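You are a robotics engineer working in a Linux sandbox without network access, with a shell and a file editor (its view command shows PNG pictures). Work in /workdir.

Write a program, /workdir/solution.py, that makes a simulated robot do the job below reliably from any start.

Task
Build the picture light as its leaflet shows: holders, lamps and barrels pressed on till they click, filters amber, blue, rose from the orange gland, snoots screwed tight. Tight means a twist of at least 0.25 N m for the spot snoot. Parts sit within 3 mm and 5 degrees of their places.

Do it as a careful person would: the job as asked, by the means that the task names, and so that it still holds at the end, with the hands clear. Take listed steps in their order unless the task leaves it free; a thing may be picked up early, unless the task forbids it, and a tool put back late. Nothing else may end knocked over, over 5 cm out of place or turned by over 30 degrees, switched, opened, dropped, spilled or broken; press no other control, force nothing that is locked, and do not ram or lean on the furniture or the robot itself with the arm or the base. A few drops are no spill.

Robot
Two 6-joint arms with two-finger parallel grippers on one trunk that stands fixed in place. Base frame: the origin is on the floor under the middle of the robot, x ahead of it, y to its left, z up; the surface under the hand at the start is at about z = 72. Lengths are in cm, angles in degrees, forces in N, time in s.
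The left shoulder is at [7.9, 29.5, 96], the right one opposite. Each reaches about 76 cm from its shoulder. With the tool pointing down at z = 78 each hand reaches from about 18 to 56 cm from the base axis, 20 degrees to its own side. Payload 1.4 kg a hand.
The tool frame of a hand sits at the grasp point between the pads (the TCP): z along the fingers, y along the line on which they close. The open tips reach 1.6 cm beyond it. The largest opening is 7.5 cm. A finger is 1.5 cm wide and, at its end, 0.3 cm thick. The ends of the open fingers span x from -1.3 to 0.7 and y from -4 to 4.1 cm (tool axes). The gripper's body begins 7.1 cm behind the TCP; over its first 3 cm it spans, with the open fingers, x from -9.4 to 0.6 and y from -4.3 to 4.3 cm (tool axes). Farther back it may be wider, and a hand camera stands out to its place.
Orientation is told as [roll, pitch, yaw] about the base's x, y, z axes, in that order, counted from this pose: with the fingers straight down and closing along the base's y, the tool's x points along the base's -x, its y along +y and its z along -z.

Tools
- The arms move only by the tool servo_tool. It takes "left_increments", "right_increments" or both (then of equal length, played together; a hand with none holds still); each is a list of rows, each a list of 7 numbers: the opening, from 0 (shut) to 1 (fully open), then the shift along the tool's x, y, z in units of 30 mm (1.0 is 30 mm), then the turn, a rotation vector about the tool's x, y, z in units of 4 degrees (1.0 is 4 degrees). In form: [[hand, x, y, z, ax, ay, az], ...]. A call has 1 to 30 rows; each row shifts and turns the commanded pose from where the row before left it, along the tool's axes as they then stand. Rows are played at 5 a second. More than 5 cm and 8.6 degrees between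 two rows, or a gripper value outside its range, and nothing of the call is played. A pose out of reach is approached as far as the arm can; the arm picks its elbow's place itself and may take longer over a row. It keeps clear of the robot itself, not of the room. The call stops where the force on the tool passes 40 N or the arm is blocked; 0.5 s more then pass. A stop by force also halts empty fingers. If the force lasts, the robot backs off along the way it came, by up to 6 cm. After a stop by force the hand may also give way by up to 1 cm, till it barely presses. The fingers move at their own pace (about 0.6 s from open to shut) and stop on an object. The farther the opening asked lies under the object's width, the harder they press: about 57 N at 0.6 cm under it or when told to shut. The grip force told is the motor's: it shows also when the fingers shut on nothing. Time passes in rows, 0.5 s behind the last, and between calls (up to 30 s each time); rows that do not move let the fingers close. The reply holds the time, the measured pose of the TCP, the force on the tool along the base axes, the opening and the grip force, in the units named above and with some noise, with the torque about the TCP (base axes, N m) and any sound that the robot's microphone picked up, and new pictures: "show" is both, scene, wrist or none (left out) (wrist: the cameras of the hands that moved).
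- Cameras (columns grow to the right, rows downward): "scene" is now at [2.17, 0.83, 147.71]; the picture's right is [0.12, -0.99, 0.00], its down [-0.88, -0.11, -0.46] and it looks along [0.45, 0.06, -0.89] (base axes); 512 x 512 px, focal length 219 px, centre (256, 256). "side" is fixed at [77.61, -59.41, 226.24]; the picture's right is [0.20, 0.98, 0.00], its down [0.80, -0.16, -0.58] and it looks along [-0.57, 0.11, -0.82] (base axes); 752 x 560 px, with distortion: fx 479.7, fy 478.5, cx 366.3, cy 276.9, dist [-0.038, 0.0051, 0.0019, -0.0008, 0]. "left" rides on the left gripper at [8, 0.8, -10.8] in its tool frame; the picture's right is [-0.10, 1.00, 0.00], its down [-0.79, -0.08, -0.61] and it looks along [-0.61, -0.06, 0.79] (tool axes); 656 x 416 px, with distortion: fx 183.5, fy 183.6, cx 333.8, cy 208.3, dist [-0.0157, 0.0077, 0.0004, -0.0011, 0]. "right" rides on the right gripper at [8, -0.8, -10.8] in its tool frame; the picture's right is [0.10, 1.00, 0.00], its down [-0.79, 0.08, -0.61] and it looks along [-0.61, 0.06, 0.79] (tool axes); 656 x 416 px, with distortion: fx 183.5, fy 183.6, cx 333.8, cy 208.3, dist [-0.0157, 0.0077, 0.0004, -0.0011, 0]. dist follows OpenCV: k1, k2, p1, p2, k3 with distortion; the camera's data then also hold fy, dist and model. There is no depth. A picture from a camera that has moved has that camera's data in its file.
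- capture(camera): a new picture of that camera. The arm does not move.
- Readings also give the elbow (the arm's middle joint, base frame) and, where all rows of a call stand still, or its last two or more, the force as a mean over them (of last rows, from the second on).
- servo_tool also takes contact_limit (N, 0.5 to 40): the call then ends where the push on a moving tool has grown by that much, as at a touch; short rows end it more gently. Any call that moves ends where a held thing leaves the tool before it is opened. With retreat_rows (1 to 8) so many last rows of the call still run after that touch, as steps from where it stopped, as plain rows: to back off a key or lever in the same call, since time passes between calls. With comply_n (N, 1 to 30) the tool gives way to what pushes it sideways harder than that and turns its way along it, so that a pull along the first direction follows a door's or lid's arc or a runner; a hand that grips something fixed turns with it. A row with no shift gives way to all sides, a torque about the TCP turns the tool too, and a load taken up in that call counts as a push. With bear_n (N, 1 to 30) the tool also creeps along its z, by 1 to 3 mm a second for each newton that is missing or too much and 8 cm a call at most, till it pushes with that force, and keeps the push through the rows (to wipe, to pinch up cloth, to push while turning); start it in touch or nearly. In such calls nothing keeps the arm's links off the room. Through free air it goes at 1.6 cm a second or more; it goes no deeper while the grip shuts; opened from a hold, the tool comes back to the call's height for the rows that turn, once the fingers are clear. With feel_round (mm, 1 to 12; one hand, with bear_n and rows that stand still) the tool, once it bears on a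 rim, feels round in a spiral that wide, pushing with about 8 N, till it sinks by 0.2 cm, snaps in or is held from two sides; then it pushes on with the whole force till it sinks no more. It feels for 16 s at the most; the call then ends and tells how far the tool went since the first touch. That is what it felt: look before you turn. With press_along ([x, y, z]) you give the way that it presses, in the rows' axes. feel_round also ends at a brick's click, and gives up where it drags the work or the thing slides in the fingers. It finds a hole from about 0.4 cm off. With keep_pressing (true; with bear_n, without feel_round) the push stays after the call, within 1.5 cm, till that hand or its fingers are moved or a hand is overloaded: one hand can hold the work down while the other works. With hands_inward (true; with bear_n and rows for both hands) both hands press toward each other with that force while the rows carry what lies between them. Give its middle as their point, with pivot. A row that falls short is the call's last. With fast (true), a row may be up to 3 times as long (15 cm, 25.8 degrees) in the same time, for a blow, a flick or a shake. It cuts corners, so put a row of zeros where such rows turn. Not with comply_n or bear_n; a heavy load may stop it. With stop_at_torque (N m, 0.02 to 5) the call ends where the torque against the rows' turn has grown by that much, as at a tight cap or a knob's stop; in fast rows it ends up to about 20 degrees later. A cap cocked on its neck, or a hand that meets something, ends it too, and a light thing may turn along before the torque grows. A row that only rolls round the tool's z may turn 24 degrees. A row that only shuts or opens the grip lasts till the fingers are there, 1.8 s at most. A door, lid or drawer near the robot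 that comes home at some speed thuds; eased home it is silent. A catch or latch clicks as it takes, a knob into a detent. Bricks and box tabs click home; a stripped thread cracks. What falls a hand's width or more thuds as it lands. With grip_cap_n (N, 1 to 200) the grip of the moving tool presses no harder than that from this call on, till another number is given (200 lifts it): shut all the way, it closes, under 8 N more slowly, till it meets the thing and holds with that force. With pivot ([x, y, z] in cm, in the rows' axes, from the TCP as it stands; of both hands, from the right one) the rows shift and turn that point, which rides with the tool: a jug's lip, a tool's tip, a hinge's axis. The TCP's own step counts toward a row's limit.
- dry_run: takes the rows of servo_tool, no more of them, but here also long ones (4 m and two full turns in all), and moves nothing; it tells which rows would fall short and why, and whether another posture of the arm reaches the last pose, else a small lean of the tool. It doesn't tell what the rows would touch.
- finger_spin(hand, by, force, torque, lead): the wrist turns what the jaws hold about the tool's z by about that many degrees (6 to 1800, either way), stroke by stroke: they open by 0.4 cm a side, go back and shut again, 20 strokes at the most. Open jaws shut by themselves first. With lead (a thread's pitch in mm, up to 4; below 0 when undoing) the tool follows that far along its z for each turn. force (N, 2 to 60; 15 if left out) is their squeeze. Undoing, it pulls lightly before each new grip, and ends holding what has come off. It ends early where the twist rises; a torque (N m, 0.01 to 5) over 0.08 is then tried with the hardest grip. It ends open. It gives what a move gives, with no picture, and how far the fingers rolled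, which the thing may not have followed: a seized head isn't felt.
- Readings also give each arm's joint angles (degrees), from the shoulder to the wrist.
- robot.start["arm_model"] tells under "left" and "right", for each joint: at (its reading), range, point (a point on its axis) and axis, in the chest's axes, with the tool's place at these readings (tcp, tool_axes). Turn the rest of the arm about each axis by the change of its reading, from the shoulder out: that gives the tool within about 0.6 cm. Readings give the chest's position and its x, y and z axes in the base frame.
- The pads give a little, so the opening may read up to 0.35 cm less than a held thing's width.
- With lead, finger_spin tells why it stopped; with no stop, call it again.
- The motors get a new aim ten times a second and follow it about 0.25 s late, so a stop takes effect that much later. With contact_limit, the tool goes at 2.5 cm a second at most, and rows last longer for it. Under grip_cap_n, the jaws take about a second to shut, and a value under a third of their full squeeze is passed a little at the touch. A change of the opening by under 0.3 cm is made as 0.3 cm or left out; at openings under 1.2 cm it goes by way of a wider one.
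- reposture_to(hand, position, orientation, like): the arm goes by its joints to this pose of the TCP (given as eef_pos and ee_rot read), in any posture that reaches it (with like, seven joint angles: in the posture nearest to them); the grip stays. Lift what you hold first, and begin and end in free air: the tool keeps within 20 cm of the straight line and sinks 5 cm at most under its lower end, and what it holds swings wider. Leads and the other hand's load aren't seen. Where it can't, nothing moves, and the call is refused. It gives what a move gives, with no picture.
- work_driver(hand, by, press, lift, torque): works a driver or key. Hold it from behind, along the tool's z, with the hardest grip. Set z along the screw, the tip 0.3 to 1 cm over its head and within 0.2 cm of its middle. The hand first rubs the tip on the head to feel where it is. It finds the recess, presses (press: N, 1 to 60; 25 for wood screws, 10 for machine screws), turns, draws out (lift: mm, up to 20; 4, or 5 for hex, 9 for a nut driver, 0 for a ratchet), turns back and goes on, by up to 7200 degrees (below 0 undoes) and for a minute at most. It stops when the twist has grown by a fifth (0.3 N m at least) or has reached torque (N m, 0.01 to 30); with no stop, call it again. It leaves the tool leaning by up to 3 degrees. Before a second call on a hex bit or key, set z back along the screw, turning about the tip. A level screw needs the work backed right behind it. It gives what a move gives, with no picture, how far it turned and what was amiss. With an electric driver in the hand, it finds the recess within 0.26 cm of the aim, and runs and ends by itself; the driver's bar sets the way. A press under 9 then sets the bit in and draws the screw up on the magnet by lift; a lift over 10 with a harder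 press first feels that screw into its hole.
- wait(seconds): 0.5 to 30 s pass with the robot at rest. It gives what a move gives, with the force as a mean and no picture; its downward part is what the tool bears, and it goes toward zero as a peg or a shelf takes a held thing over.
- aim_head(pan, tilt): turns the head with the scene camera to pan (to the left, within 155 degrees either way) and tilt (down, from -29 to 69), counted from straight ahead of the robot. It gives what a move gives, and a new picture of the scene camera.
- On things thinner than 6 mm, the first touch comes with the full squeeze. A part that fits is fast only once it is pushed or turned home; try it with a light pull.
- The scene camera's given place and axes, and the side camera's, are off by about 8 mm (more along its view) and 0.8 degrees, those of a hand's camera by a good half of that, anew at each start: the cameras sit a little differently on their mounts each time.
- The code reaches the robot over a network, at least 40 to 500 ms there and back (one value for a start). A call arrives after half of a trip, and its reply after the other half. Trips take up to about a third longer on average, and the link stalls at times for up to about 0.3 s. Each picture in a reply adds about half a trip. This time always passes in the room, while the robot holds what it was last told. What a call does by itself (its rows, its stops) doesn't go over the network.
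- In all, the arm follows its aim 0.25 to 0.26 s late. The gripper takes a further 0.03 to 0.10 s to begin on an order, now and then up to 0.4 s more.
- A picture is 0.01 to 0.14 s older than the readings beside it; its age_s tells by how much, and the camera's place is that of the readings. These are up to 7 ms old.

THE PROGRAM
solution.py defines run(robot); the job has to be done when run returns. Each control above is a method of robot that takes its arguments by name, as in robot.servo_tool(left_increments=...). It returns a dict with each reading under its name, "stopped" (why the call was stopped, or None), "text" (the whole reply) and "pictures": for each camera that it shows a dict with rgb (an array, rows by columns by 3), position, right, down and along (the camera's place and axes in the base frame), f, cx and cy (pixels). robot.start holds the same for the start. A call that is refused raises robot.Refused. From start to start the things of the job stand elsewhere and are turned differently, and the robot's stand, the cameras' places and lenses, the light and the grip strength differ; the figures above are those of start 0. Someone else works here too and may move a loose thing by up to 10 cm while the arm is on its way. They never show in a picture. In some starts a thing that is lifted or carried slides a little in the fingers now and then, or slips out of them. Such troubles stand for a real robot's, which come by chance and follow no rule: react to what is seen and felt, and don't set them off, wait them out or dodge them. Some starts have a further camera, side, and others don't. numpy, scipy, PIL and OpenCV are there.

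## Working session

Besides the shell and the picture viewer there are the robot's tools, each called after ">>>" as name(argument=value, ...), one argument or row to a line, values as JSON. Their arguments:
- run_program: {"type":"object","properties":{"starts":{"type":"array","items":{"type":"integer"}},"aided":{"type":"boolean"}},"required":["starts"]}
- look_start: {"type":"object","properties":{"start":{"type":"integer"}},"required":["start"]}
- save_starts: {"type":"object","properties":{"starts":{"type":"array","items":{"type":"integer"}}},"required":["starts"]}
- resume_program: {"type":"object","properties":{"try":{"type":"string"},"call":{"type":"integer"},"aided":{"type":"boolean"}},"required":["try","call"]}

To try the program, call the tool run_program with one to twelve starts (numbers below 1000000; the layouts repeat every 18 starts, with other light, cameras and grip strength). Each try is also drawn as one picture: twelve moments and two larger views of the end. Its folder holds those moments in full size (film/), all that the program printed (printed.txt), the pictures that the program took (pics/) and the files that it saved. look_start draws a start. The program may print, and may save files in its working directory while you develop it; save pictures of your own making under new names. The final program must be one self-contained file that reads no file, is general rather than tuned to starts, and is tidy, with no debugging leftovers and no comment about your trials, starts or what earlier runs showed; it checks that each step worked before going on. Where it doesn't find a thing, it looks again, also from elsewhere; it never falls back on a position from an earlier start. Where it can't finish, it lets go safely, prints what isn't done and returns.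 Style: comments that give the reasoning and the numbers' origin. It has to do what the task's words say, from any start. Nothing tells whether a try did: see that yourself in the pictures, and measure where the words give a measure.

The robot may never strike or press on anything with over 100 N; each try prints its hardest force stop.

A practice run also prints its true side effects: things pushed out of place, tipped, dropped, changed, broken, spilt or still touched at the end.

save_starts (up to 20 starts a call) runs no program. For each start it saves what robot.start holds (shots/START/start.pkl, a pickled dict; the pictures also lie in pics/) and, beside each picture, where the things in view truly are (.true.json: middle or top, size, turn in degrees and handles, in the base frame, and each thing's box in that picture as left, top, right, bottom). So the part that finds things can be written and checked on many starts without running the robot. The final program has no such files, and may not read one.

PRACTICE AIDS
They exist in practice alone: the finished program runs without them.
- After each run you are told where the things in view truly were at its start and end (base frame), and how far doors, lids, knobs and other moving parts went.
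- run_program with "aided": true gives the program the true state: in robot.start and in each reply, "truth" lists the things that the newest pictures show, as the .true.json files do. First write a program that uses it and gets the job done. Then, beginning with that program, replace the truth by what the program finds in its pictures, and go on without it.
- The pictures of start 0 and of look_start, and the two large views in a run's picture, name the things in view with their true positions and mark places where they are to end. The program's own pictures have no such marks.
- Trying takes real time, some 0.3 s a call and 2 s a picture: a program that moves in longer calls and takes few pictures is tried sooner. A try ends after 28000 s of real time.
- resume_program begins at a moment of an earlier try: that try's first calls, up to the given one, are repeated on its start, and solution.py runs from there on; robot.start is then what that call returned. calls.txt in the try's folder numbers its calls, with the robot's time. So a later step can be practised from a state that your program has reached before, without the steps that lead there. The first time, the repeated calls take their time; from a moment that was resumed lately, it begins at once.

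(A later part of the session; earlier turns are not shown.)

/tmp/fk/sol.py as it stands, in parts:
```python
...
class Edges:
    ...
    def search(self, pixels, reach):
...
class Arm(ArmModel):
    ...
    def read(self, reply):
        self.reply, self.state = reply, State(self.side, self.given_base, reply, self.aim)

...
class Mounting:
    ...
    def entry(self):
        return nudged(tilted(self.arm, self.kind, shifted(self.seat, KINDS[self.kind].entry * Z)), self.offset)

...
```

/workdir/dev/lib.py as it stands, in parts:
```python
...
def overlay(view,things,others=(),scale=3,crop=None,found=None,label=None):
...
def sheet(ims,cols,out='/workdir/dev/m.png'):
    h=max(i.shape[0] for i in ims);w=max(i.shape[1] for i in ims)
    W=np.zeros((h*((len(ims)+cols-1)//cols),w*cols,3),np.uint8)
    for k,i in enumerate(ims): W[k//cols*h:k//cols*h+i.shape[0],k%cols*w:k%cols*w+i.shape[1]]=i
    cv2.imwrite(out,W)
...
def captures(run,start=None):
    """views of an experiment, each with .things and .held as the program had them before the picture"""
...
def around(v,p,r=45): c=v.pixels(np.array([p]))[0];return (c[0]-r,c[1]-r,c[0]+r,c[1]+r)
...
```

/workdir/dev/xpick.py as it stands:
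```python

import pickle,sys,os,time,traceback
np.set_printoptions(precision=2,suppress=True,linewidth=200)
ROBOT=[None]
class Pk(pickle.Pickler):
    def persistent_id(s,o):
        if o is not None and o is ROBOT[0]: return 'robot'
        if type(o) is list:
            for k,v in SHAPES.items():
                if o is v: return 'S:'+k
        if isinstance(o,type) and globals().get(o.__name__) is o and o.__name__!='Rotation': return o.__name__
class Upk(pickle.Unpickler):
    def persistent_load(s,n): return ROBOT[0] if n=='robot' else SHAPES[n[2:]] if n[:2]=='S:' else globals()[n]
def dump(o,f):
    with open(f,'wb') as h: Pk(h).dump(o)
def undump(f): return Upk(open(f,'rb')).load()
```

View /workdir/dev/m.png

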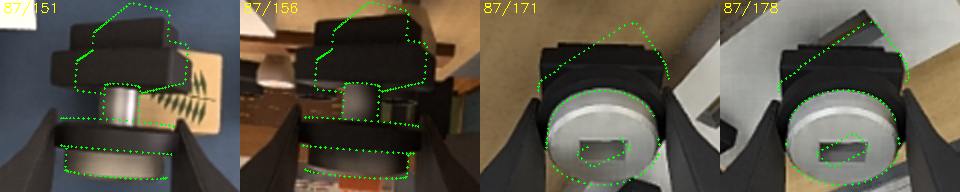

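```bash
cd /workdir; f(){ awk -F'[][ ]' -v a=$2 -v b=$3 '$2>=a && $2<=b' runs/044_start$1/out.txt | grep -E "FETCH|MOUNT|TROUBLE|snoot (down|end)|stop\?|put down|held|INSPECT|socket fits|hover|\|" | cut -c1-150; }; echo == 94; f 94 930 1145 | head -70
```

```text
== 94
[934 1987s] FETCH snoot [30.38 45.24 74.51] tilt 17 slot 2 left cost 1.7 lean 35.0 width 5.58
[942 2002s] held snoot [0.64 0.8 ] lean 38.0 moved [ 0.24 -0.07 -0.08]
[942 2002s] MOUNT snoot 2 cost 1.6 spin 180
[947 2012s] held snoot [0.91 0.82] lean 37.9 moved [-0.01 -0.01 -0.01]
[947 2012s] hover 1.63 sunk 0.42 in-area mm2 5.76 [0. 0. 0.]
[949 2016s] held snoot [0.92 0.86] lean 37.5 moved [0.   0.01 0.01]
[951 2021s] snoot down [ 0.21 -0.21  1.74] 1.74(1.6 t2 b0)
[956 2042s] snoot end 1.97(1.8 t5 b4)
[958 2045s] held snoot [0.94 0.87] lean 37.5 moved [-0.01 -0.   -0.01]
[960 2049s] snoot down [ 0.13 -0.16  1.75] 1.75(1.5 t3 b4)
[965 2071s] snoot end 1.94(1.8 t5 b6)
[967 2073s] held snoot [0.97 0.9 ] lean 37.5 moved [0.   0.01 0.01]
[971 2082s] snoot down [ 0.26 -0.3   1.74] 1.74(1.6 t3 b5)
[976 2103s] snoot end 1.88(1.8 t5 b6)
[978 2106s] held snoot [0.93 0.86] lean 37.5 moved [-0.01 -0.   -0.01]
[983 2116s] snoot down [ 0.31 -0.18  1.71] 1.71(1.6 t2 b5)
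[988 2137s] snoot end 1.80(1.7 t4 b5)
[988 2137s] TROUBLE the snoot does not find its barrel 
[989 2144s] stop? inf 7.5 [34.3  -0.07 73.2 ] 0
[989 2144s] MOUNT snoot 1 cost 7.5 spin 200
[993 2153s] held snoot [0.89 0.82] lean 37.7 moved [ 0.   -0.01  0.01]
[993 2153s] hover 1.65 sunk 0.42 in-area mm2 4.32 [0. 0. 0.]
[995 2157s] held snoot [0.91 0.83] lean 37.6 moved [0.   0.01 0.01]
[997 2162s] snoot down [-0.05 -0.12  1.67] 1.67(1.6 t2 b0)
[1002 2183s] snoot end 1.89(1.7 t4 b4)
[1004 2186s] held snoot [0.92 0.88] lean 37.9 moved [-0.    0.01 -0.  ]
[1007 2192s] snoot down [ 0.11 -0.21  1.67] 1.67(1.5 t3 b3)
[1012 2214s] snoot end 1.78(1.6 t4 b4)
[1014 2216s] held snoot [0.95 0.91] lean 38.0 moved [ 0. -0.  0.]
[1016 2221s] snoot down [ 0.31 -0.37  1.71] 1.71(1.5 t3 b3)
[1021 2242s] snoot end 1.86(1.7 t4 b5)
[1023 2245s] held snoot [0.97 0.89] lean 38.2 moved [-0.    0.01 -0.  ]
[1028 2255s] snoot down [ 0.66 -0.16  1.84] 1.84(1.6 t2 b3)
[1033 2277s] snoot end 1.88(1.7 t3 b4)
[1033 2277s] TROUBLE the snoot does not find its barrel 
[1034 2282s] stop? inf 26.0 [34.3  -0.07 73.2 ] 0
[1034 2282s] MOUNT snoot 1 cost 26.0 spin 160
[1038 2286s] held snoot [0.97 0.91] lean 38.6 moved [-0.   -0.01 -0.01]
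[1038 2286s] hover 1.73 sunk 0.42 in-area mm2 4.96 [-0.04  0.    0.  ]
[1040 2290s] held snoot [0.97 0.92] lean 38.7 moved [0.   0.   0.01]
[1042 2295s] snoot down [ 0.34 -0.29  1.66] 1.66(1.6 t2 b2)
[1047 2316s] snoot end 1.76(1.7 t4 b4)
[1049 2319s] held snoot [0.96 0.93] lean 38.8 moved [-0.01  0.   -0.01]
[1052 2325s] snoot down [ 0.37 -0.18  1.71] 1.71(1.6 t2 b3)
[1057 2347s] snoot end 1.05(1.0 t2 b5)
[1059 2349s] held snoot [0.98 0.93] lean 39.0 moved [0. 0. 0.]
[1062 2356s] snoot down [ 0.47 -0.24  1.76] 1.76(1.6 t2 b4)
[1068 2380s] snoot end 1.80(1.7 t4 b5)
[1070 2382s] held snoot [0.97 0.93] lean 39.2 moved [0. 0. 0.]
[1072 2387s] snoot down [0.21 0.06 1.61] 1.61(1.5 t3 b5)
[1077 2409s] snoot end 1.10(0.9 t2 b6)
[1077 2409s] TROUBLE the snoot does not find its barrel 
[1078 2414s] stop? inf 56.4 [34.3  -0.07 73.2 ] 0
[1078 2414s] MOUNT snoot 1 cost 56.4 spin 240
[1082 2420s] held snoot [0.98 0.92] lean 39.5 moved [-0.01  0.01 -0.01]
[1082 2420s] hover 1.8 sunk 0.42 in-area mm2 4.96 [-0.04  0.    0.  ]
[1084 2423s] held snoot [0.97 0.9 ] lean 39.4 moved [ 0.01 -0.    0.02]
[1089 2434s] snoot down [ 0.26 -0.33  1.83] 1.83(1.7 t5 b5)
[1094 2455s] snoot end 0.57(0.4 t4 b5)
[1105 2476s] socket fits [(np.float64(0.62), np.float64(0.6), np.float64(0.22)), (np.float64(0.46), np.float64(12.8), np.float64(0.4))]
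[1105 2476s] INSPECT snoot 0.76 [ 0.44 -0.49  0.23] 2.7 3  snoot[44.2, 5.1, 86.1] y-100 t5 barrel[44.5, 5.2, 82.3] y80 t5
[1105 2476s] TROUBLE the snoot does not lie as it should on its barrel 
[1105 2476s] FETCH snoot [45.11  4.05 85.85] tilt 0 slot 2 right cost 0.8 lean 25.0 width 5.58
[1116 2503s] held snoot [0.78 0.7 ] lean 25.1 moved [-0.14 -0.09  0.06]
[1116 2503s] MOUNT snoot 2 cost 0.2 spin 10
[1120 2507s] held snoot [0.75 0.74] lean 25.0 moved [-0.    0.   -0.01]
[1120 2507s] hover 1.67 sunk 0.42 in-area mm2 5.12 [-0.04  0.    0.  ]
[1122 2510s] held snoot [0.66 0.55 0.22 0.23 0.3  0.55 0.2  0.12 0.28 0.54 0.27 0.42] lean 24.9 moved [-0.12 -0.01 -0.31]
[1123 2514s] snoot down [0.21 0.16 1.41] 1.41(1.4 t2 b2)
[1127 2530s] snoot end 0.40(0.2 t4 b4)
```

```bash
cd /workdir; f(){ awk -F'[][ ]' -v a=$2 -v b=$3 '$2>=a && $2<=b' runs/044_start$1/out.txt | grep -E "FETCH|MOUNT|TROUBLE|snoot (down|end)|stop\?|put down|INSPECT|\|" | cut -c1-150; }; echo == 95; f 95 640 815 | head -42; echo == 86; f 86 735 815 | head -20; echo; f 94 1128 1160
```

```text
== 95
[640 1222s]   | servo_tool stopped in row 6 (left hand): the torque grew by the amount asked; the commanded pose is now the measured one
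[652 1240s] FETCH snoot [41.38 40.51 74.7 ] tilt 23 slot 2 left cost 3.5 lean 45.0 width 5.58
[662 1262s] MOUNT snoot 2 cost 3.2 spin 230
[671 1278s] snoot down [ 0.2  -0.2   1.61] 1.61(1.6 t1 b0)
[676 1298s] snoot end 1.72(1.8 t4 b2)
[680 1304s] snoot down [ 0.12 -0.18  1.58] 1.58(1.6 t2 b1)
[685 1324s] snoot end 1.71(1.7 t4 b3)
[689 1331s] snoot down [ 0.4  -0.36  1.65] 1.65(1.7 t2 b2)
[694 1351s] snoot end 1.76(1.7 t4 b4)
[698 1357s] snoot down [ 0.28 -0.04  1.61] 1.61(1.5 t2 b4)
[703 1377s] snoot end 1.77(1.7 t4 b5)
[703 1377s] TROUBLE the snoot does not find its barrel 
[704 1384s] stop? 11.5 9.1 [33.55 15.11 76.08] 90
[704 1384s] MOUNT snoot 1 cost 9.1 spin 250
[714 1402s] snoot down [ 0.24 -0.25  1.66] 1.66(1.6 t2 b0)
[719 1423s] snoot end 1.85(1.7 t3 b3)
[723 1429s] snoot down [ 0.33 -0.41  1.66] 1.66(1.6 t2 b1)
[728 1449s] snoot end 1.79(1.6 t3 b3)
[734 1459s] snoot down [ 0.55 -0.55  1.66] 1.66(1.6 t2 b2)
[739 1479s] snoot end 1.82(1.7 t4 b4)
[744 1487s] snoot down [ 0.65 -0.35  1.73] 1.73(1.6 t2 b2)
[749 1508s] snoot end 1.81(1.6 t3 b3)
[749 1508s] TROUBLE the snoot does not find its barrel 
[750 1513s] stop? 11.5 27.6 [33.55 15.11 76.08] 90
[755 1524s] put down [-0.16  0.07  0.16]
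[758 1528s] FETCH snoot [32.69 12.33 76.08] tilt 89 slot 1 left cost 4.5 lean 45.0 width 5.58
[766 1546s] stop? 11.5 inf [33.55 15.11 76.08] 90
[771 1553s] put down [-0.16 -0.01  0.2 ]
[774 1558s] FETCH snoot [32.86 13.44 76.07] tilt 89 slot 1 left cost 4.4 lean 45.0 width 5.58
[782 1576s] stop? 11.5 inf [33.55 15.11 76.08] 90
[787 1583s] put down [-0.03  0.03  0.11]
[790 1588s] FETCH snoot [33.21 13.63 76.06] tilt 90 slot 1 left cost 4.4 lean 45.0 width 5.58
[798 1605s] MOUNT snoot 1 cost 3.2 spin 210
[809 1624s] snoot down [ 0.06 -0.11  1.29] 1.29(1.2 t6 b3)
[814 1644s] snoot end 0.49(0.4 t0 b5)
== 86
[741 1559s] FETCH snoot [43.26 40.17 74.76] tilt 23 slot 2 left cost 3.6 lean 45.0 width 5.58
[749 1570s] MOUNT snoot 2 cost 2.7 spin 130
[760 1590s] snoot down [ 0.19 -0.17  1.61] 1.61(1.6 t4 b0)
[765 1611s] snoot end 1.70(1.8 t3 b2)
[769 1617s] snoot down [ 0.3  -0.15  1.6 ] 1.60(1.6 t3 b1)
[774 1637s] snoot end 1.72(1.7 t3 b3)
[779 1645s] snoot down [ 0.35 -0.41  1.71] 1.71(1.7 t3 b1)
[784 1666s] snoot end 1.70(1.7 t2 b2)
[789 1674s] snoot down [ 0.23 -0.12  1.6 ] 1.60(1.6 t3 b2)
[794 1694s] snoot end 1.66(1.7 t2 b2)
[794 1694s] TROUBLE the snoot does not find its barrel 
[795 1700s] stop? 4.8 10.0 [34.56 -6.71 73.2 ] 0
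[800 1714s] put down [-0.02  0.18  0.1 ]
[803 1718s] FETCH snoot [34.72 -6.52 75.12] tilt 0 slot 2 right cost 0.7 lean 15.0 width 5.58
[813 1737s] MOUNT snoot 2 cost 0.2 spin 120

[1138 2550s] INSPECT snoot 0.69 [ 0.37 -0.72  0.18] 1.7 3  snoot[44.6, -6.1, 86.0] y-90 t4
[1138 2550s] TROUBLE the snoot does not lie as it should on its barrel 
[1139 2556s] FETCH snoot [45.12 -7.38 85.81] tilt 1 slot 1 right cost 1.8 lean 35.0 width 5.58
[1158 2597s] MOUNT snoot 1 cost 0.8 spin 0
```

```bash
cd /workdir; f(){ awk -F'[][ ]' -v a=$2 -v b=$3 '$2>=a && $2<=b' runs/044_start$1/out.txt | grep -E "$4" | sed 's/np.float64//g' | cut -c1-175; }; echo == 92; f 92 640 800 "FETCH|MOUNT|TROUBLE|peck|stop\?|put down|INSPECT|socket|width|\|" | head -40; echo == 85; f 85 530 548 "FETCH|seen|reach|width|TROUBLE"; echo == 90; f 90 549 567 "FETCH|seen|reach|width|TROUBLE"; echo == 93;  f 93 735 753 "FETCH|seen|reach|width|TROUBLE"
```

```text
== 92
[648 1299s] socket fits [((0.95), (0.1), (0.01)), ((0.51), (13.0), (0.17))]
[648 1299s] INSPECT amber 0.8 [0.13 0.01 0.01] 1.7 3 filter[49.3, 8.3, 84.8] y-115 t1 barrel[49.4, 8.3, 82.2] y-154 t1
[648 1299s] FETCH blue [ 33.39 -15.16  73.96] tilt 0 slot 1 right cost 0.6 lean 25.0 width 4.6
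[657 1320s] width 4.5
[659 1322s] MOUNT blue 1 cost 0.2 spin 80
[669 1337s] peck 0 aim [ 0.  0. -0.] reached [-1.81  0.97 -4.71] chance 0.78 
[680 1354s] socket fits [((0.87), (0.3), (-0.06)), ((0.49), (12.8), (0.27))]
[680 1354s] INSPECT blue 0.75 [-0.24  0.42 -0.07] 0.9 3 filter[49.1, -2.6, 84.7] y-15 t0 barrel[49.2, -2.6, 82.1] y-95 t0
[680 1354s] TROUBLE the blue does not lie as it should on its barrel 
[680 1354s] FETCH blue [48.09 -3.14 84.59] tilt 0 slot 1 right cost 2.1 lean 25.0 width 4.6
[688 1376s] width 4.5
[689 1378s]   | servo_tool stopped in row 3 (right hand): the held thing left the tool; the commanded pose is now the measured one
[691 1380s] TROUBLE stopped in row 3 (right hand): the held thing left the tool; the commanded pose is now the measured one 
[702 1397s] socket fits [((0.78), (0.5), (0.03)), ((0.78), (12.5), (0.26))]
[702 1397s] on socket? 1 0.73
[702 1397s] FETCH blue [48.77 -3.27 84.9 ] tilt 12 slot 1 left cost 4.5 lean 35.0 width 4.6
[711 1427s] width 4.53
[713 1429s] MOUNT blue 1 cost 1.7 spin 10
[722 1442s] peck 0 aim [0.4 0.  0. ] reached [ 1.53 -0.58  4.74] chance 0.0 filter[49.6, -3.5, 85.6] y-6 t4
[727 1450s] peck 1 aim [0.   0.4  0.83] reached [ 1.25 -1.44  4.53] chance 0.0 filter[49.6, -3.6, 85.6] y-6 t4
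[732 1459s] peck 2 aim [-2.4   2.4   2.94] reached [ 0.39 -0.65  4.43] chance 0.01 filter[49.5, -3.5, 85.6] y-6 t4
[740 1472s] peck 3 aim [-2.4   2.8   3.29] reached [-2.25  0.14  4.54] chance 0.06 filter[49.3, -3.3, 85.6] y-6 t3
[745 1482s] peck 4 aim [-2.4   2.8   3.27] reached [-2.82  1.63  4.41] chance 0.14 filter[49.2, -3.2, 85.6] y-5 t2
[750 1491s] peck 5 aim [-2.4   3.6   3.22] reached [-2.5   3.51  4.27] chance 0.11 filter[49.3, -2.9, 85.6] y-5 t3
[758 1504s] peck 6 aim [0.   2.4  3.19] reached [-0.01  2.45  0.53] chance 0.11 barrel[49.5, -2.6, 82.2] y-95 t3
[763 1513s] peck 7 aim [-0.4   2.    3.26] reached [-1.46  2.14 -0.67] chance 0.96 filter[49.5, -2.6, 85.0] y-4 t3 barrel[49.5, -2.6, 82.2] y-95 t3
[777 1537s] socket fits [((0.91), (0.4), (0.05)), ((0.54), (13.0), (0.18))]
[777 1537s] INSPECT blue 0.81 [-0.34 -0.45  0.04] 3.1 3 filter[49.1, -2.5, 84.7] y-4 t1 barrel[49.1, -2.6, 82.1] y-95 t1
[777 1537s] TROUBLE the blue does not lie as it should on its barrel 
[777 1537s] FETCH blue [48.05 -3.18 84.74] tilt 0 slot 1 left cost 3.0 lean 25.0 width 4.6
[786 1561s] width 4.55
[788 1563s] MOUNT blue 1 cost 0.4 spin 0
[799 1579s] peck 0 aim [0.4 0.  0. ] reached [ 0.32 -0.62 -3.68] chance 0.87 filter[49.4, -2.6, 84.9] y-6 t1 barrel[49.4, -2.6, 82.2] y-94 t2
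== 85
[532 998s] FETCH rose [30.54 16.01 74.01] tilt 0 slot 2 right cost 0.3 lean 15.0 width 4.6
[536 1004s] seen 1 0.45 [-0.07 -0.02  0.02] [ 0.05 -0.02  0.  ]
[537 1008s] reach [ 0.04 -0.12  0.16] step [ 0.02  1.47  0.   -1.16 -0.   -0.02] lag [-0.19  1.71 -0.1  -1.06  0.4  -0.41] lean [-0.87  0.75 -0.42]
[538 1010s] width 0.0
[538 1010s] TROUBLE the fingers did not close on the rose as planned 
== 90
[549 993s] FETCH rose [46.14  1.79 73.88] tilt 0 slot 2 right cost 0.4 lean 15.0 width 4.6
[555 1004s] seen 1 0.51 [-0.09 -0.05  0.  ] [-0.01  0.    0.  ]
[556 1008s] reach [-0.07 -0.28  0.  ] step [ 0.01  1.82  0.   -1.43 -0.   -0.01] lag [-0.28  2.3  -1.65  0.49 -0.25 -0.09] lean [ 0.62 -1.41 -0.05]
[557 1010s] width 0.0
[557 1010s] TROUBLE the fingers did not close on the rose as planned 
== 93
[739 1412s] seen 1 0.57 [ 0.02  0.01 -0.02] [-0.02  0.03 -0.  ]
[740 1417s] reach [0.23 0.34 0.62] step [ 0.02  1.72  0.   -1.39 -0.01 -0.01] lag [-0.36  1.69  0.05 -0.33 -0.54  0.54] lean [ 1.41 -1.17  0.13]
[741 1422s] reach [-0.08 -0.28 -0.28] step [ 0.01  1.16  0.   -0.95 -0.   -0.01] lag [ 0.08  0.95  0.32 -1.32 -0.09 -0.86] lean [-0.09  0.05  0.14]
[742 1426s] reach [-0.01  0.25  0.52] step [ 0.01  1.16  0.   -0.95 -0.   -0.01] lag [ 0.24  1.87 -0.4  -0.32 -0.01 -0.34] lean [ 1.16 -0.66 -0.17]
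[743 1428s] width 0.0
[743 1428s] TROUBLE the fingers did not close on the rose as planned 
```

```bash
cd /workdir; cat > /tmp/a.py <<'EOF'
exec(open('/workdir/dev/lib.py').read())
ims=[]
for run,i in (('044_start85',536),('044_start90',555),('044_start93',739)):
    V=captures(run);k=[n for n,v in enumerate(V) if v.i==i][0];v=V[k]
    p=[t for t in v.things if t.kind=='rose'][0]
    print(run,p.middle,[(t['centre'],t.get('tilt')) for t in v.entry['rep']['truth'] if t['name']=='rose filter'],[[(t['centre'],t.get('tilt')) for t in w.entry['rep']['truth'] if t['name']=='rose filter'] for w in V[k+1:k+3]])
    ims.append(overlay(v,[p],scale=3,crop=around(v,p.middle,60)))
sheet(ims,3)
EOF
OMP_NUM_THREADS=1 python3 /tmp/a.py; grep -h -A1 -E "^\[[0-9]+ [0-9]+s\] seen 1" runs/044_start*/out.txt | grep seen | awk '{print $5}' | sort -n | head -20 | tr '\n' ' '; for s in 85 90 93; do grep -A12 "did not close on the rose" runs/044_start$s/out.txt | grep -E "FETCH|seen|width|reach" | cut -c1-110; done
```

```text
044_start85 [30.54 16.01 74.01] [([29.8, 16.7, 73.9], 0)] [[([30.1, 16.5, 73.9], 0)], [([30.1, 16.5, 73.9], 0)]]
044_start90 [46.14  1.79 73.88] [([45.9, 1.7, 73.9], 0)] [[([48.3, 2.5, 73.9], 0)], [([48.3, 2.5, 73.9], 0)]]
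044_start93 [39.66 16.65 73.93] [([39.8, 16.3, 73.9], 0)] [[([39.5, 19.4, 73.9], 0)], [([39.5, 19.4, 73.9], 0)]]
-0.01 -0.01 -0.01 0.01 0.01 0.01 0.05 0.05 0.14 0.15 0.21 0.28 0.29 0.29 0.31 0.32 0.33 0.33 0.33 0.33 [551 1034s] FETCH rose [30.84 15.82 73.97] tilt 0 slot 2 right cost 1.3 lean 15.0 width 4.6
[557 1045s] seen 1 0.46 [-0.02  0.01  0.01] [ 0.05 -0.    0.  ]
[558 1050s] reach [0.23 0.05 0.08] step [ 0.02  1.71  0.   -1.34 -0.   -0.02] lag [-0.25  1.68 -0.17 -0.39 -0.
[559 1051s] width 4.52
[570 1032s] FETCH rose [48.47  2.61 73.87] tilt 0 slot 2 left cost 0.7 lean 15.0 width 4.6
[574 1038s] seen 1 0.59 [-0.03 -0.03 -0.03] [0.06 0.04 0.  ]
[575 1043s] reach [-0.02 -0.42  0.25] step [-0.    1.44  0.   -1.16  0.    0.  ] lag [ 0.61  1.29  0.   -0.52 
[576 1047s] reach [-0.1  -0.18 -0.1 ] step [-0.    1.23  0.   -1.    0.    0.  ] lag [ 0.51  0.9   0.27 -0.79 
[577 1049s] width 4.54
[756 1453s] FETCH rose [39.34 19.74 73.95] tilt 0 slot 2 right cost 2.0 lean 35.0 width 4.6
[762 1464s] seen 1 0.57 [-0.03  0.07 -0.02] [-0.05  0.03  0.  ]
[763 1468s] reach [-0.03  0.27  0.56] step [ 0.01  1.55  0.   -1.35 -0.01 -0.01] lag [-0.46  2.   -0.21 -0.32 
[764 1474s] reach [-0.41 -0.26 -0.49] step [ 0.01  1.17  0.   -1.04 -0.01 -0.01] lag [-0.44  1.03  0.15 -1.37 
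[765 1478s] reach [-0.18  0.1   0.25] step [ 0.01  1.17  0.   -1.03 -0.01 -0.01] lag [-0.47  1.64 -0.2  -0.76 
[766 1480s] width 4.51
```

View /workdir/dev/m.png

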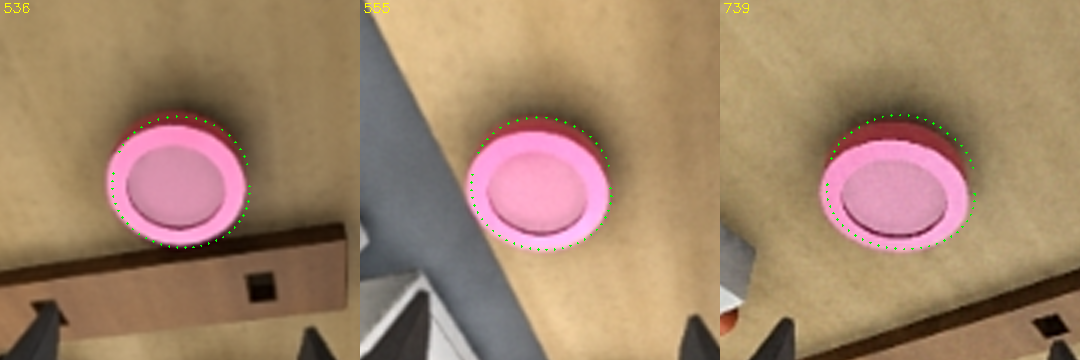

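```bash
cd /workdir; f(){ awk -F'[][ ]' -v a=$2 -v b=$3 '$2>=a && $2<=b' runs/044_start$1/out.txt | grep -E "$4" | sed 's/np.float64//g' | cut -c1-${5:-160}; }; echo == 86; f 86 545 562 "FETCH|MOUNT|TROUBLE|INSP|stop|width"; echo == 87; f 87 995 1012 "FETCH|MOUNT|TROUBLE|INSP|stop|width|sweep"; echo == 93; f 93 180 222 "FETCH|MOUNT|TROUBLE|stop|width|held|seen|lying|put"; echo == 95; grep -B4 -A2 -E "40 N|force on the tool (passed|went)|passes" runs/044_start95/out.txt | cut -c1-170 | head -12; echo == 89; f 89 385 500 "FETCH|MOUNT|TROUBLE|stop\?|plug|peck|held" 150 | head -36
```

```text
== 86
[554 1062s] INSPECT rose 0.8 [-0.03 -0.07  0.04] 0.8 3 filter[45.4, -11.1, 84.7] y28 t1 barrel[45.5, -11.1, 82.1] y-78 t1
[554 1062s] FETCH snoot [34.77 36.97 74.9 ] tilt 0 slot 0 left cost 1.2 lean 15.0 width 5.58
[556 1070s] TROUBLE no clear way leads there 
[556 1070s] FETCH snoot [56.82 18.78 75.03] tilt 0 slot 1 left cost 1.3 lean 25.0 width 5.58
== 87
[1004 1959s] FETCH snoot [41.47 36.17 74.85] tilt 0 slot 0 left cost 1.0 lean 15.0 width 5.58
[1006 1965s] TROUBLE no clear way leads there 
[1006 1965s] FETCH snoot [41.47 36.17 74.85] tilt 0 slot 0 left cost 1.2 lean 15.0 width 5.58
[1012 1977s] width 5.54
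== 93
[183 361s] FETCH holder [ 42.59 -26.65  74.9 ] tilt 67 slot 0 right cost 6.3 lean -65.0 width 4.9
[187 385s] seen 1 0.76 [-0.07 -0.08 -0.  ] [0.08 0.04 0.09]
[190 396s] width 4.9
[192 397s] held holder [1.01 0.95] lean -65.0 moved [-0.1   0.02 -0.01]
[192 397s] stop? 4.6 inf [ 39.43 -10.38  74.03] 68
[194 401s]   | servo_tool stopped in row 8 (right hand): the held thing left the tool; the commanded pose is now the measured one
[196 402s] TROUBLE stopped in row 8 (right hand): the held thing left the tool; the commanded pose is now the measured one 
[207 417s] FETCH holder [ 40.71 -24.09  76.09] tilt 0 slot 1 right cost 0.7 lean 25.0 width 4.9
[211 425s] seen 1 0.05 [0.09 0.01 0.  ] [ 0.01  0.   -7.18]
[220 437s] seen 3 0.01 [0.05 0.18 0.  ] [0.01 0.01 8.13]
[220 437s] TROUBLE the holder is not where it was 
== 95
[217 371s] peck 0 aim [0. 0. 0.] reached [-0.68 -0.14 -1.38] chance 0.46 holder[43.5, -0.7, 78.6] y87 t4
[218 373s] straight [ 0.08  0.61 -0.  ] [-0.07 -0.03  0.74] [-4.83 -3.57  4.99]
[219 375s] press 14 [-0.09 -0.03  0.44] [ 0.37  0.13 11.57] False
[220 377s]   | servo_tool heard: snap
[220 377s]   | servo_tool stopped in row 5 (right hand): the force on the tool passed its limit at 40 N (the readings are from after the stop); the commanded pose is now 
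[222 378s] press 22 [-0.03 -0.03  0.06] [-0.6  0.8  0.4] True
[222 378s] unloaded [-0.03 -0.03  0.06] [-0.6  0.8  0.4]
== 89
[385 820s] peck 1 aim [ 1.2  -0.4  -0.97] reached [-1.62 -0.36 -1.74] chance 0.07 t lamp[46.0, -1.0, 81.7] y93 t3 holder[46.0, -1.0, 77.7] y-89 t1
[392 832s] peck 2 aim [ 1.2  -0.8  -1.46] reached [-1.44 -0.45 -1.78] chance 0.04 t lamp[46.1, -1.0, 81.7] y91 t3 holder[46.0, -1.0, 77.7] y-89 t1
[395 836s] held lamp [0.82 0.72] lean 25.1 moved [-0.03  0.03 -0.05]
[400 844s] peck 3 aim [ 1.6  -0.8  -1.67] reached [-1.6   0.8  -1.58] chance 0.02 t lamp[46.0, -1.1, 81.7] y94 t3 holder[46.0, -1.0, 77.7] y-89 t1
[407 856s] peck 4 aim [ 1.6  -0.8  -1.75] reached [-2.07 -0.22 -1.47] chance 0.01 t lamp[46.0, -1.1, 81.7] y93 t3 holder[46.0, -1.0, 77.7] y-89 t1
[414 868s] peck 5 aim [ 1.6  -0.8  -1.76] reached [-1.12  0.6  -1.47] chance 0.02 t lamp[46.0, -1.1, 81.7] y92 t3 holder[46.0, -1.0, 77.7] y-89 t1
[417 872s] held lamp [0.78 0.72] lean 25.2 moved [-0.02  0.02 -0.04]
[422 880s] peck 6 aim [ 1.6  -0.8  -1.76] reached [-2.65 -0.17 -0.48] chance 0.0 t lamp[46.0, -1.1, 81.7] y94 t3 holder[46.0, -1.1, 77.7] y-89 t1
[429 892s] peck 7 aim [ 1.6  -0.8  -1.64] reached [-2.06  0.13 -0.63] chance 0.0 t lamp[46.0, -1.1, 81.7] y90 t4 holder[46.0, -1.1, 77.7] y-89 t1
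[436 904s] peck 8 aim [ 1.2  -0.8  -1.55] reached [-1.68  0.7  -0.42] chance 0.01 t lamp[46.0, -1.1, 81.7] y94 t4 holder[46.0, -1.1, 77.7] y-89 t1
[439 908s] held lamp [0.76 0.69] lean 25.2 moved [ 0.01 -0.    0.02]
[444 917s] peck 9 aim [ 1.2  -0.8  -1.45] reached [-1.49  1.16 -0.71] chance 0.01 t lamp[45.9, -1.1, 81.7] y94 t4 holder[46.0, -1.1, 77.7] y-89 t1
[451 929s] peck 10 aim [ 1.2 -0.8 -1.4] reached [-1.6   1.94 -0.75] chance 0.0 t lamp[45.9, -1.1, 81.7] y89 t5 holder[46.0, -1.1, 77.7] y-89 t1
[458 941s] peck 11 aim [ 1.2  -0.8  -1.36] reached [-1.76  1.35 -0.84] chance 0.0 t lamp[45.9, -1.2, 81.7] y95 t5 holder[46.0, -1.1, 77.7] y-89 t1
[460 944s] TROUBLE the lamp does not find its socket 
[461 948s] stop? 9.4 6.4 [33.18 44.06 73.85] 68
[466 962s] plug 0.46 0.6 [37.61  0.04 90.44] 20.0
[466 962s] MOUNT lamp 2 cost 4.2 spin 180
[472 975s] held lamp [0.97 0.9 ] lean 25.3 moved [ 0.05 -0.05  0.07]
[475 980s] held lamp [0.95 0.87] lean 25.3 moved [-0.  0. -0.]
[480 988s] peck 0 aim [0. 0. 0.] reached [-0.84 -0.68  1.82] chance 0.11 t lamp[46.1, -1.1, 82.0] y92 t2 holder[46.0, -1.1, 77.7] y-89 t1
[487 1001s] FETCH barrel [ 51.1  -17.61  75.66] tilt 0 slot 2 right cost 0.4 lean 25.0 width 4.88
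[497 1020s] held barrel [0.98 0.91] lean 25.8 moved [-0.05 -0.05 -0.  ]
[497 1020s] MOUNT barrel 2 cost 0.2 spin 100
```

```bash
cd /workdir; cat > /tmp/s.py <<'EOF'
import re,glob,numpy as np
np.set_printoptions(precision=2,suppress=True,linewidth=200)
seqs=[];first=[];N=[]
for f in sorted(glob.glob('runs/04[34]_start*/out.txt')):
    kind=None;cur=[];nr=0
    for l in open(f):
        m=re.search(r'MOUNT (\w+)',l)
        if m: kind=m[1]
        m=re.search(r'\] press (\d+) \[(.*?)\] \[(.*?)\] (\w+)',l)
        if m: cur.append((int(m[1]),*map(float,m[2].split()),m[4]=='True'))
        elif 'unloaded' in l and cur: seqs.append((f[5:16],kind,cur));cur=[]
        m=re.search(r'\] reach \[(.*?)\]',l)
        if m:
            if not nr: first.append(list(map(float,m[1].split())))
            nr+=1
        elif nr and '|' not in l: N.append(nr);nr=0
for kind in('holder','lamp','barrel'):
    ok=[s for s in seqs if s[1]==kind and s[2][-1][4]];bad=[s for s in seqs if s[1]==kind and not s[2][-1][4] and len(s[2])>1]
    print(kind,len(ok),'ok',len(bad),'long failed',sum(s[1]==kind and len(s[2])==1 and not s[2][0][4] for s in seqs),'short failed')
    pre=[np.array([p[:4] for p in s[2][:-1]]) for s in ok if len(s[2])>1]
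    print('  ok: max lateral before click',np.percentile([np.hypot(p[:,1],p[:,2]).max() for p in pre],[50,90,100]),'min h',np.percentile([p[:,3].min() for p in pre],[0,10,50]),'h14',np.percentile([p[0,3] for p in pre],[0,10,50,90,100]),'drift',np.percentile([np.linalg.norm(p[:,1:3]-p[0,1:3],axis=1).max() for p in pre],[50,90,100]))
    for s in bad[:7]: print('   ',s[0][-2:],' '.join('%d:%.2f/%.2f'%(p[0],np.hypot(p[1],p[2]),p[3]) for p in s[2]))
F=np.array(first);print('first reach z',np.percentile(F[:,2],[2,10,25,50,75,90,98]),'lat',np.percentile(np.hypot(F[:,0],F[:,1]),[50,75,90,98]),np.bincount(N))
EOF
python3 /tmp/s.py
```

```text
holder 72 ok 6 long failed 43 short failed
  ok: max lateral before click [0.19 0.62 0.85] min h [-0.37 -0.11  0.17] h14 [0.06 0.2  0.41 0.57 0.67] drift [0.03 0.3  0.37]
    76 14:0.49/0.67 22:0.23/1.07 28:0.24/1.07 33:0.26/1.07 38:0.27/1.07 44:0.39/1.06
    78 14:0.13/0.75 22:0.45/0.30 28:0.20/1.13 33:0.19/1.09 38:0.20/1.11 44:0.22/1.10
    78 14:0.21/0.75 22:0.03/1.12 28:0.03/1.12 33:0.04/1.12 38:0.06/1.14 44:0.07/1.12
    81 14:0.24/0.70 22:0.17/1.06 28:0.24/1.05 33:0.18/1.05 38:0.25/1.05 44:0.19/1.02
    81 14:0.26/0.76 22:0.10/1.10 28:0.13/1.06 33:0.14/1.07 38:0.14/1.07 44:0.80/0.68
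    94 14:0.50/0.70 22:0.23/1.12 28:0.28/1.11 33:0.29/1.07 38:0.35/1.11 44:0.47/1.10
lamp 68 ok 54 long failed 9 short failed
  ok: max lateral before click [0.32 0.63 1.2 ] min h [-0.7  -0.35 -0.06] h14 [-0.28 -0.11  0.06  0.21  0.54] drift [0.06 0.34 0.77]
    79 14:0.11/0.25 22:0.27/0.03 28:0.49/-0.25 33:0.69/-0.86 38:0.17/0.46 44:0.14/0.46
    91 14:0.51/0.13 22:0.70/-0.01 28:1.02/-0.34 33:1.27/-0.70 38:0.51/0.21 44:0.52/0.22
    91 14:0.25/0.43 22:0.37/0.26 28:0.69/-0.14 33:0.81/-0.40 38:0.13/0.55 44:0.15/0.51
    91 14:0.47/0.32 22:0.57/0.20 28:0.78/0.00 33:1.02/-0.51 38:1.20/-0.26 44:1.16/-0.22
    91 14:0.47/-0.08 22:0.64/-0.18 28:0.97/-0.49 33:1.23/-0.93 38:0.46/-0.03 44:0.45/-0.04
    91 14:0.42/-0.12 22:0.51/-0.30 28:0.75/-0.55 33:0.94/-0.94 38:0.32/-0.04 44:0.38/-0.05
    91 14:0.16/-0.15 22:0.12/-0.22 28:0.17/-0.30 33:0.31/-0.47 38:0.49/-0.88 44:0.34/-0.02
barrel 57 ok 0 long failed 0 short failed
  ok: max lateral before click [0.38 0.82 1.03] min h [-0.94 -0.35  0.24] h14 [0.02 0.2  0.34 0.52 0.63] drift [0.13 0.43 0.71]
first reach z [-0.57 -0.39 -0.25 -0.08  0.12  0.3   0.63] lat [0.25 0.4  0.58 0.83] [  0 189 194  83]
```

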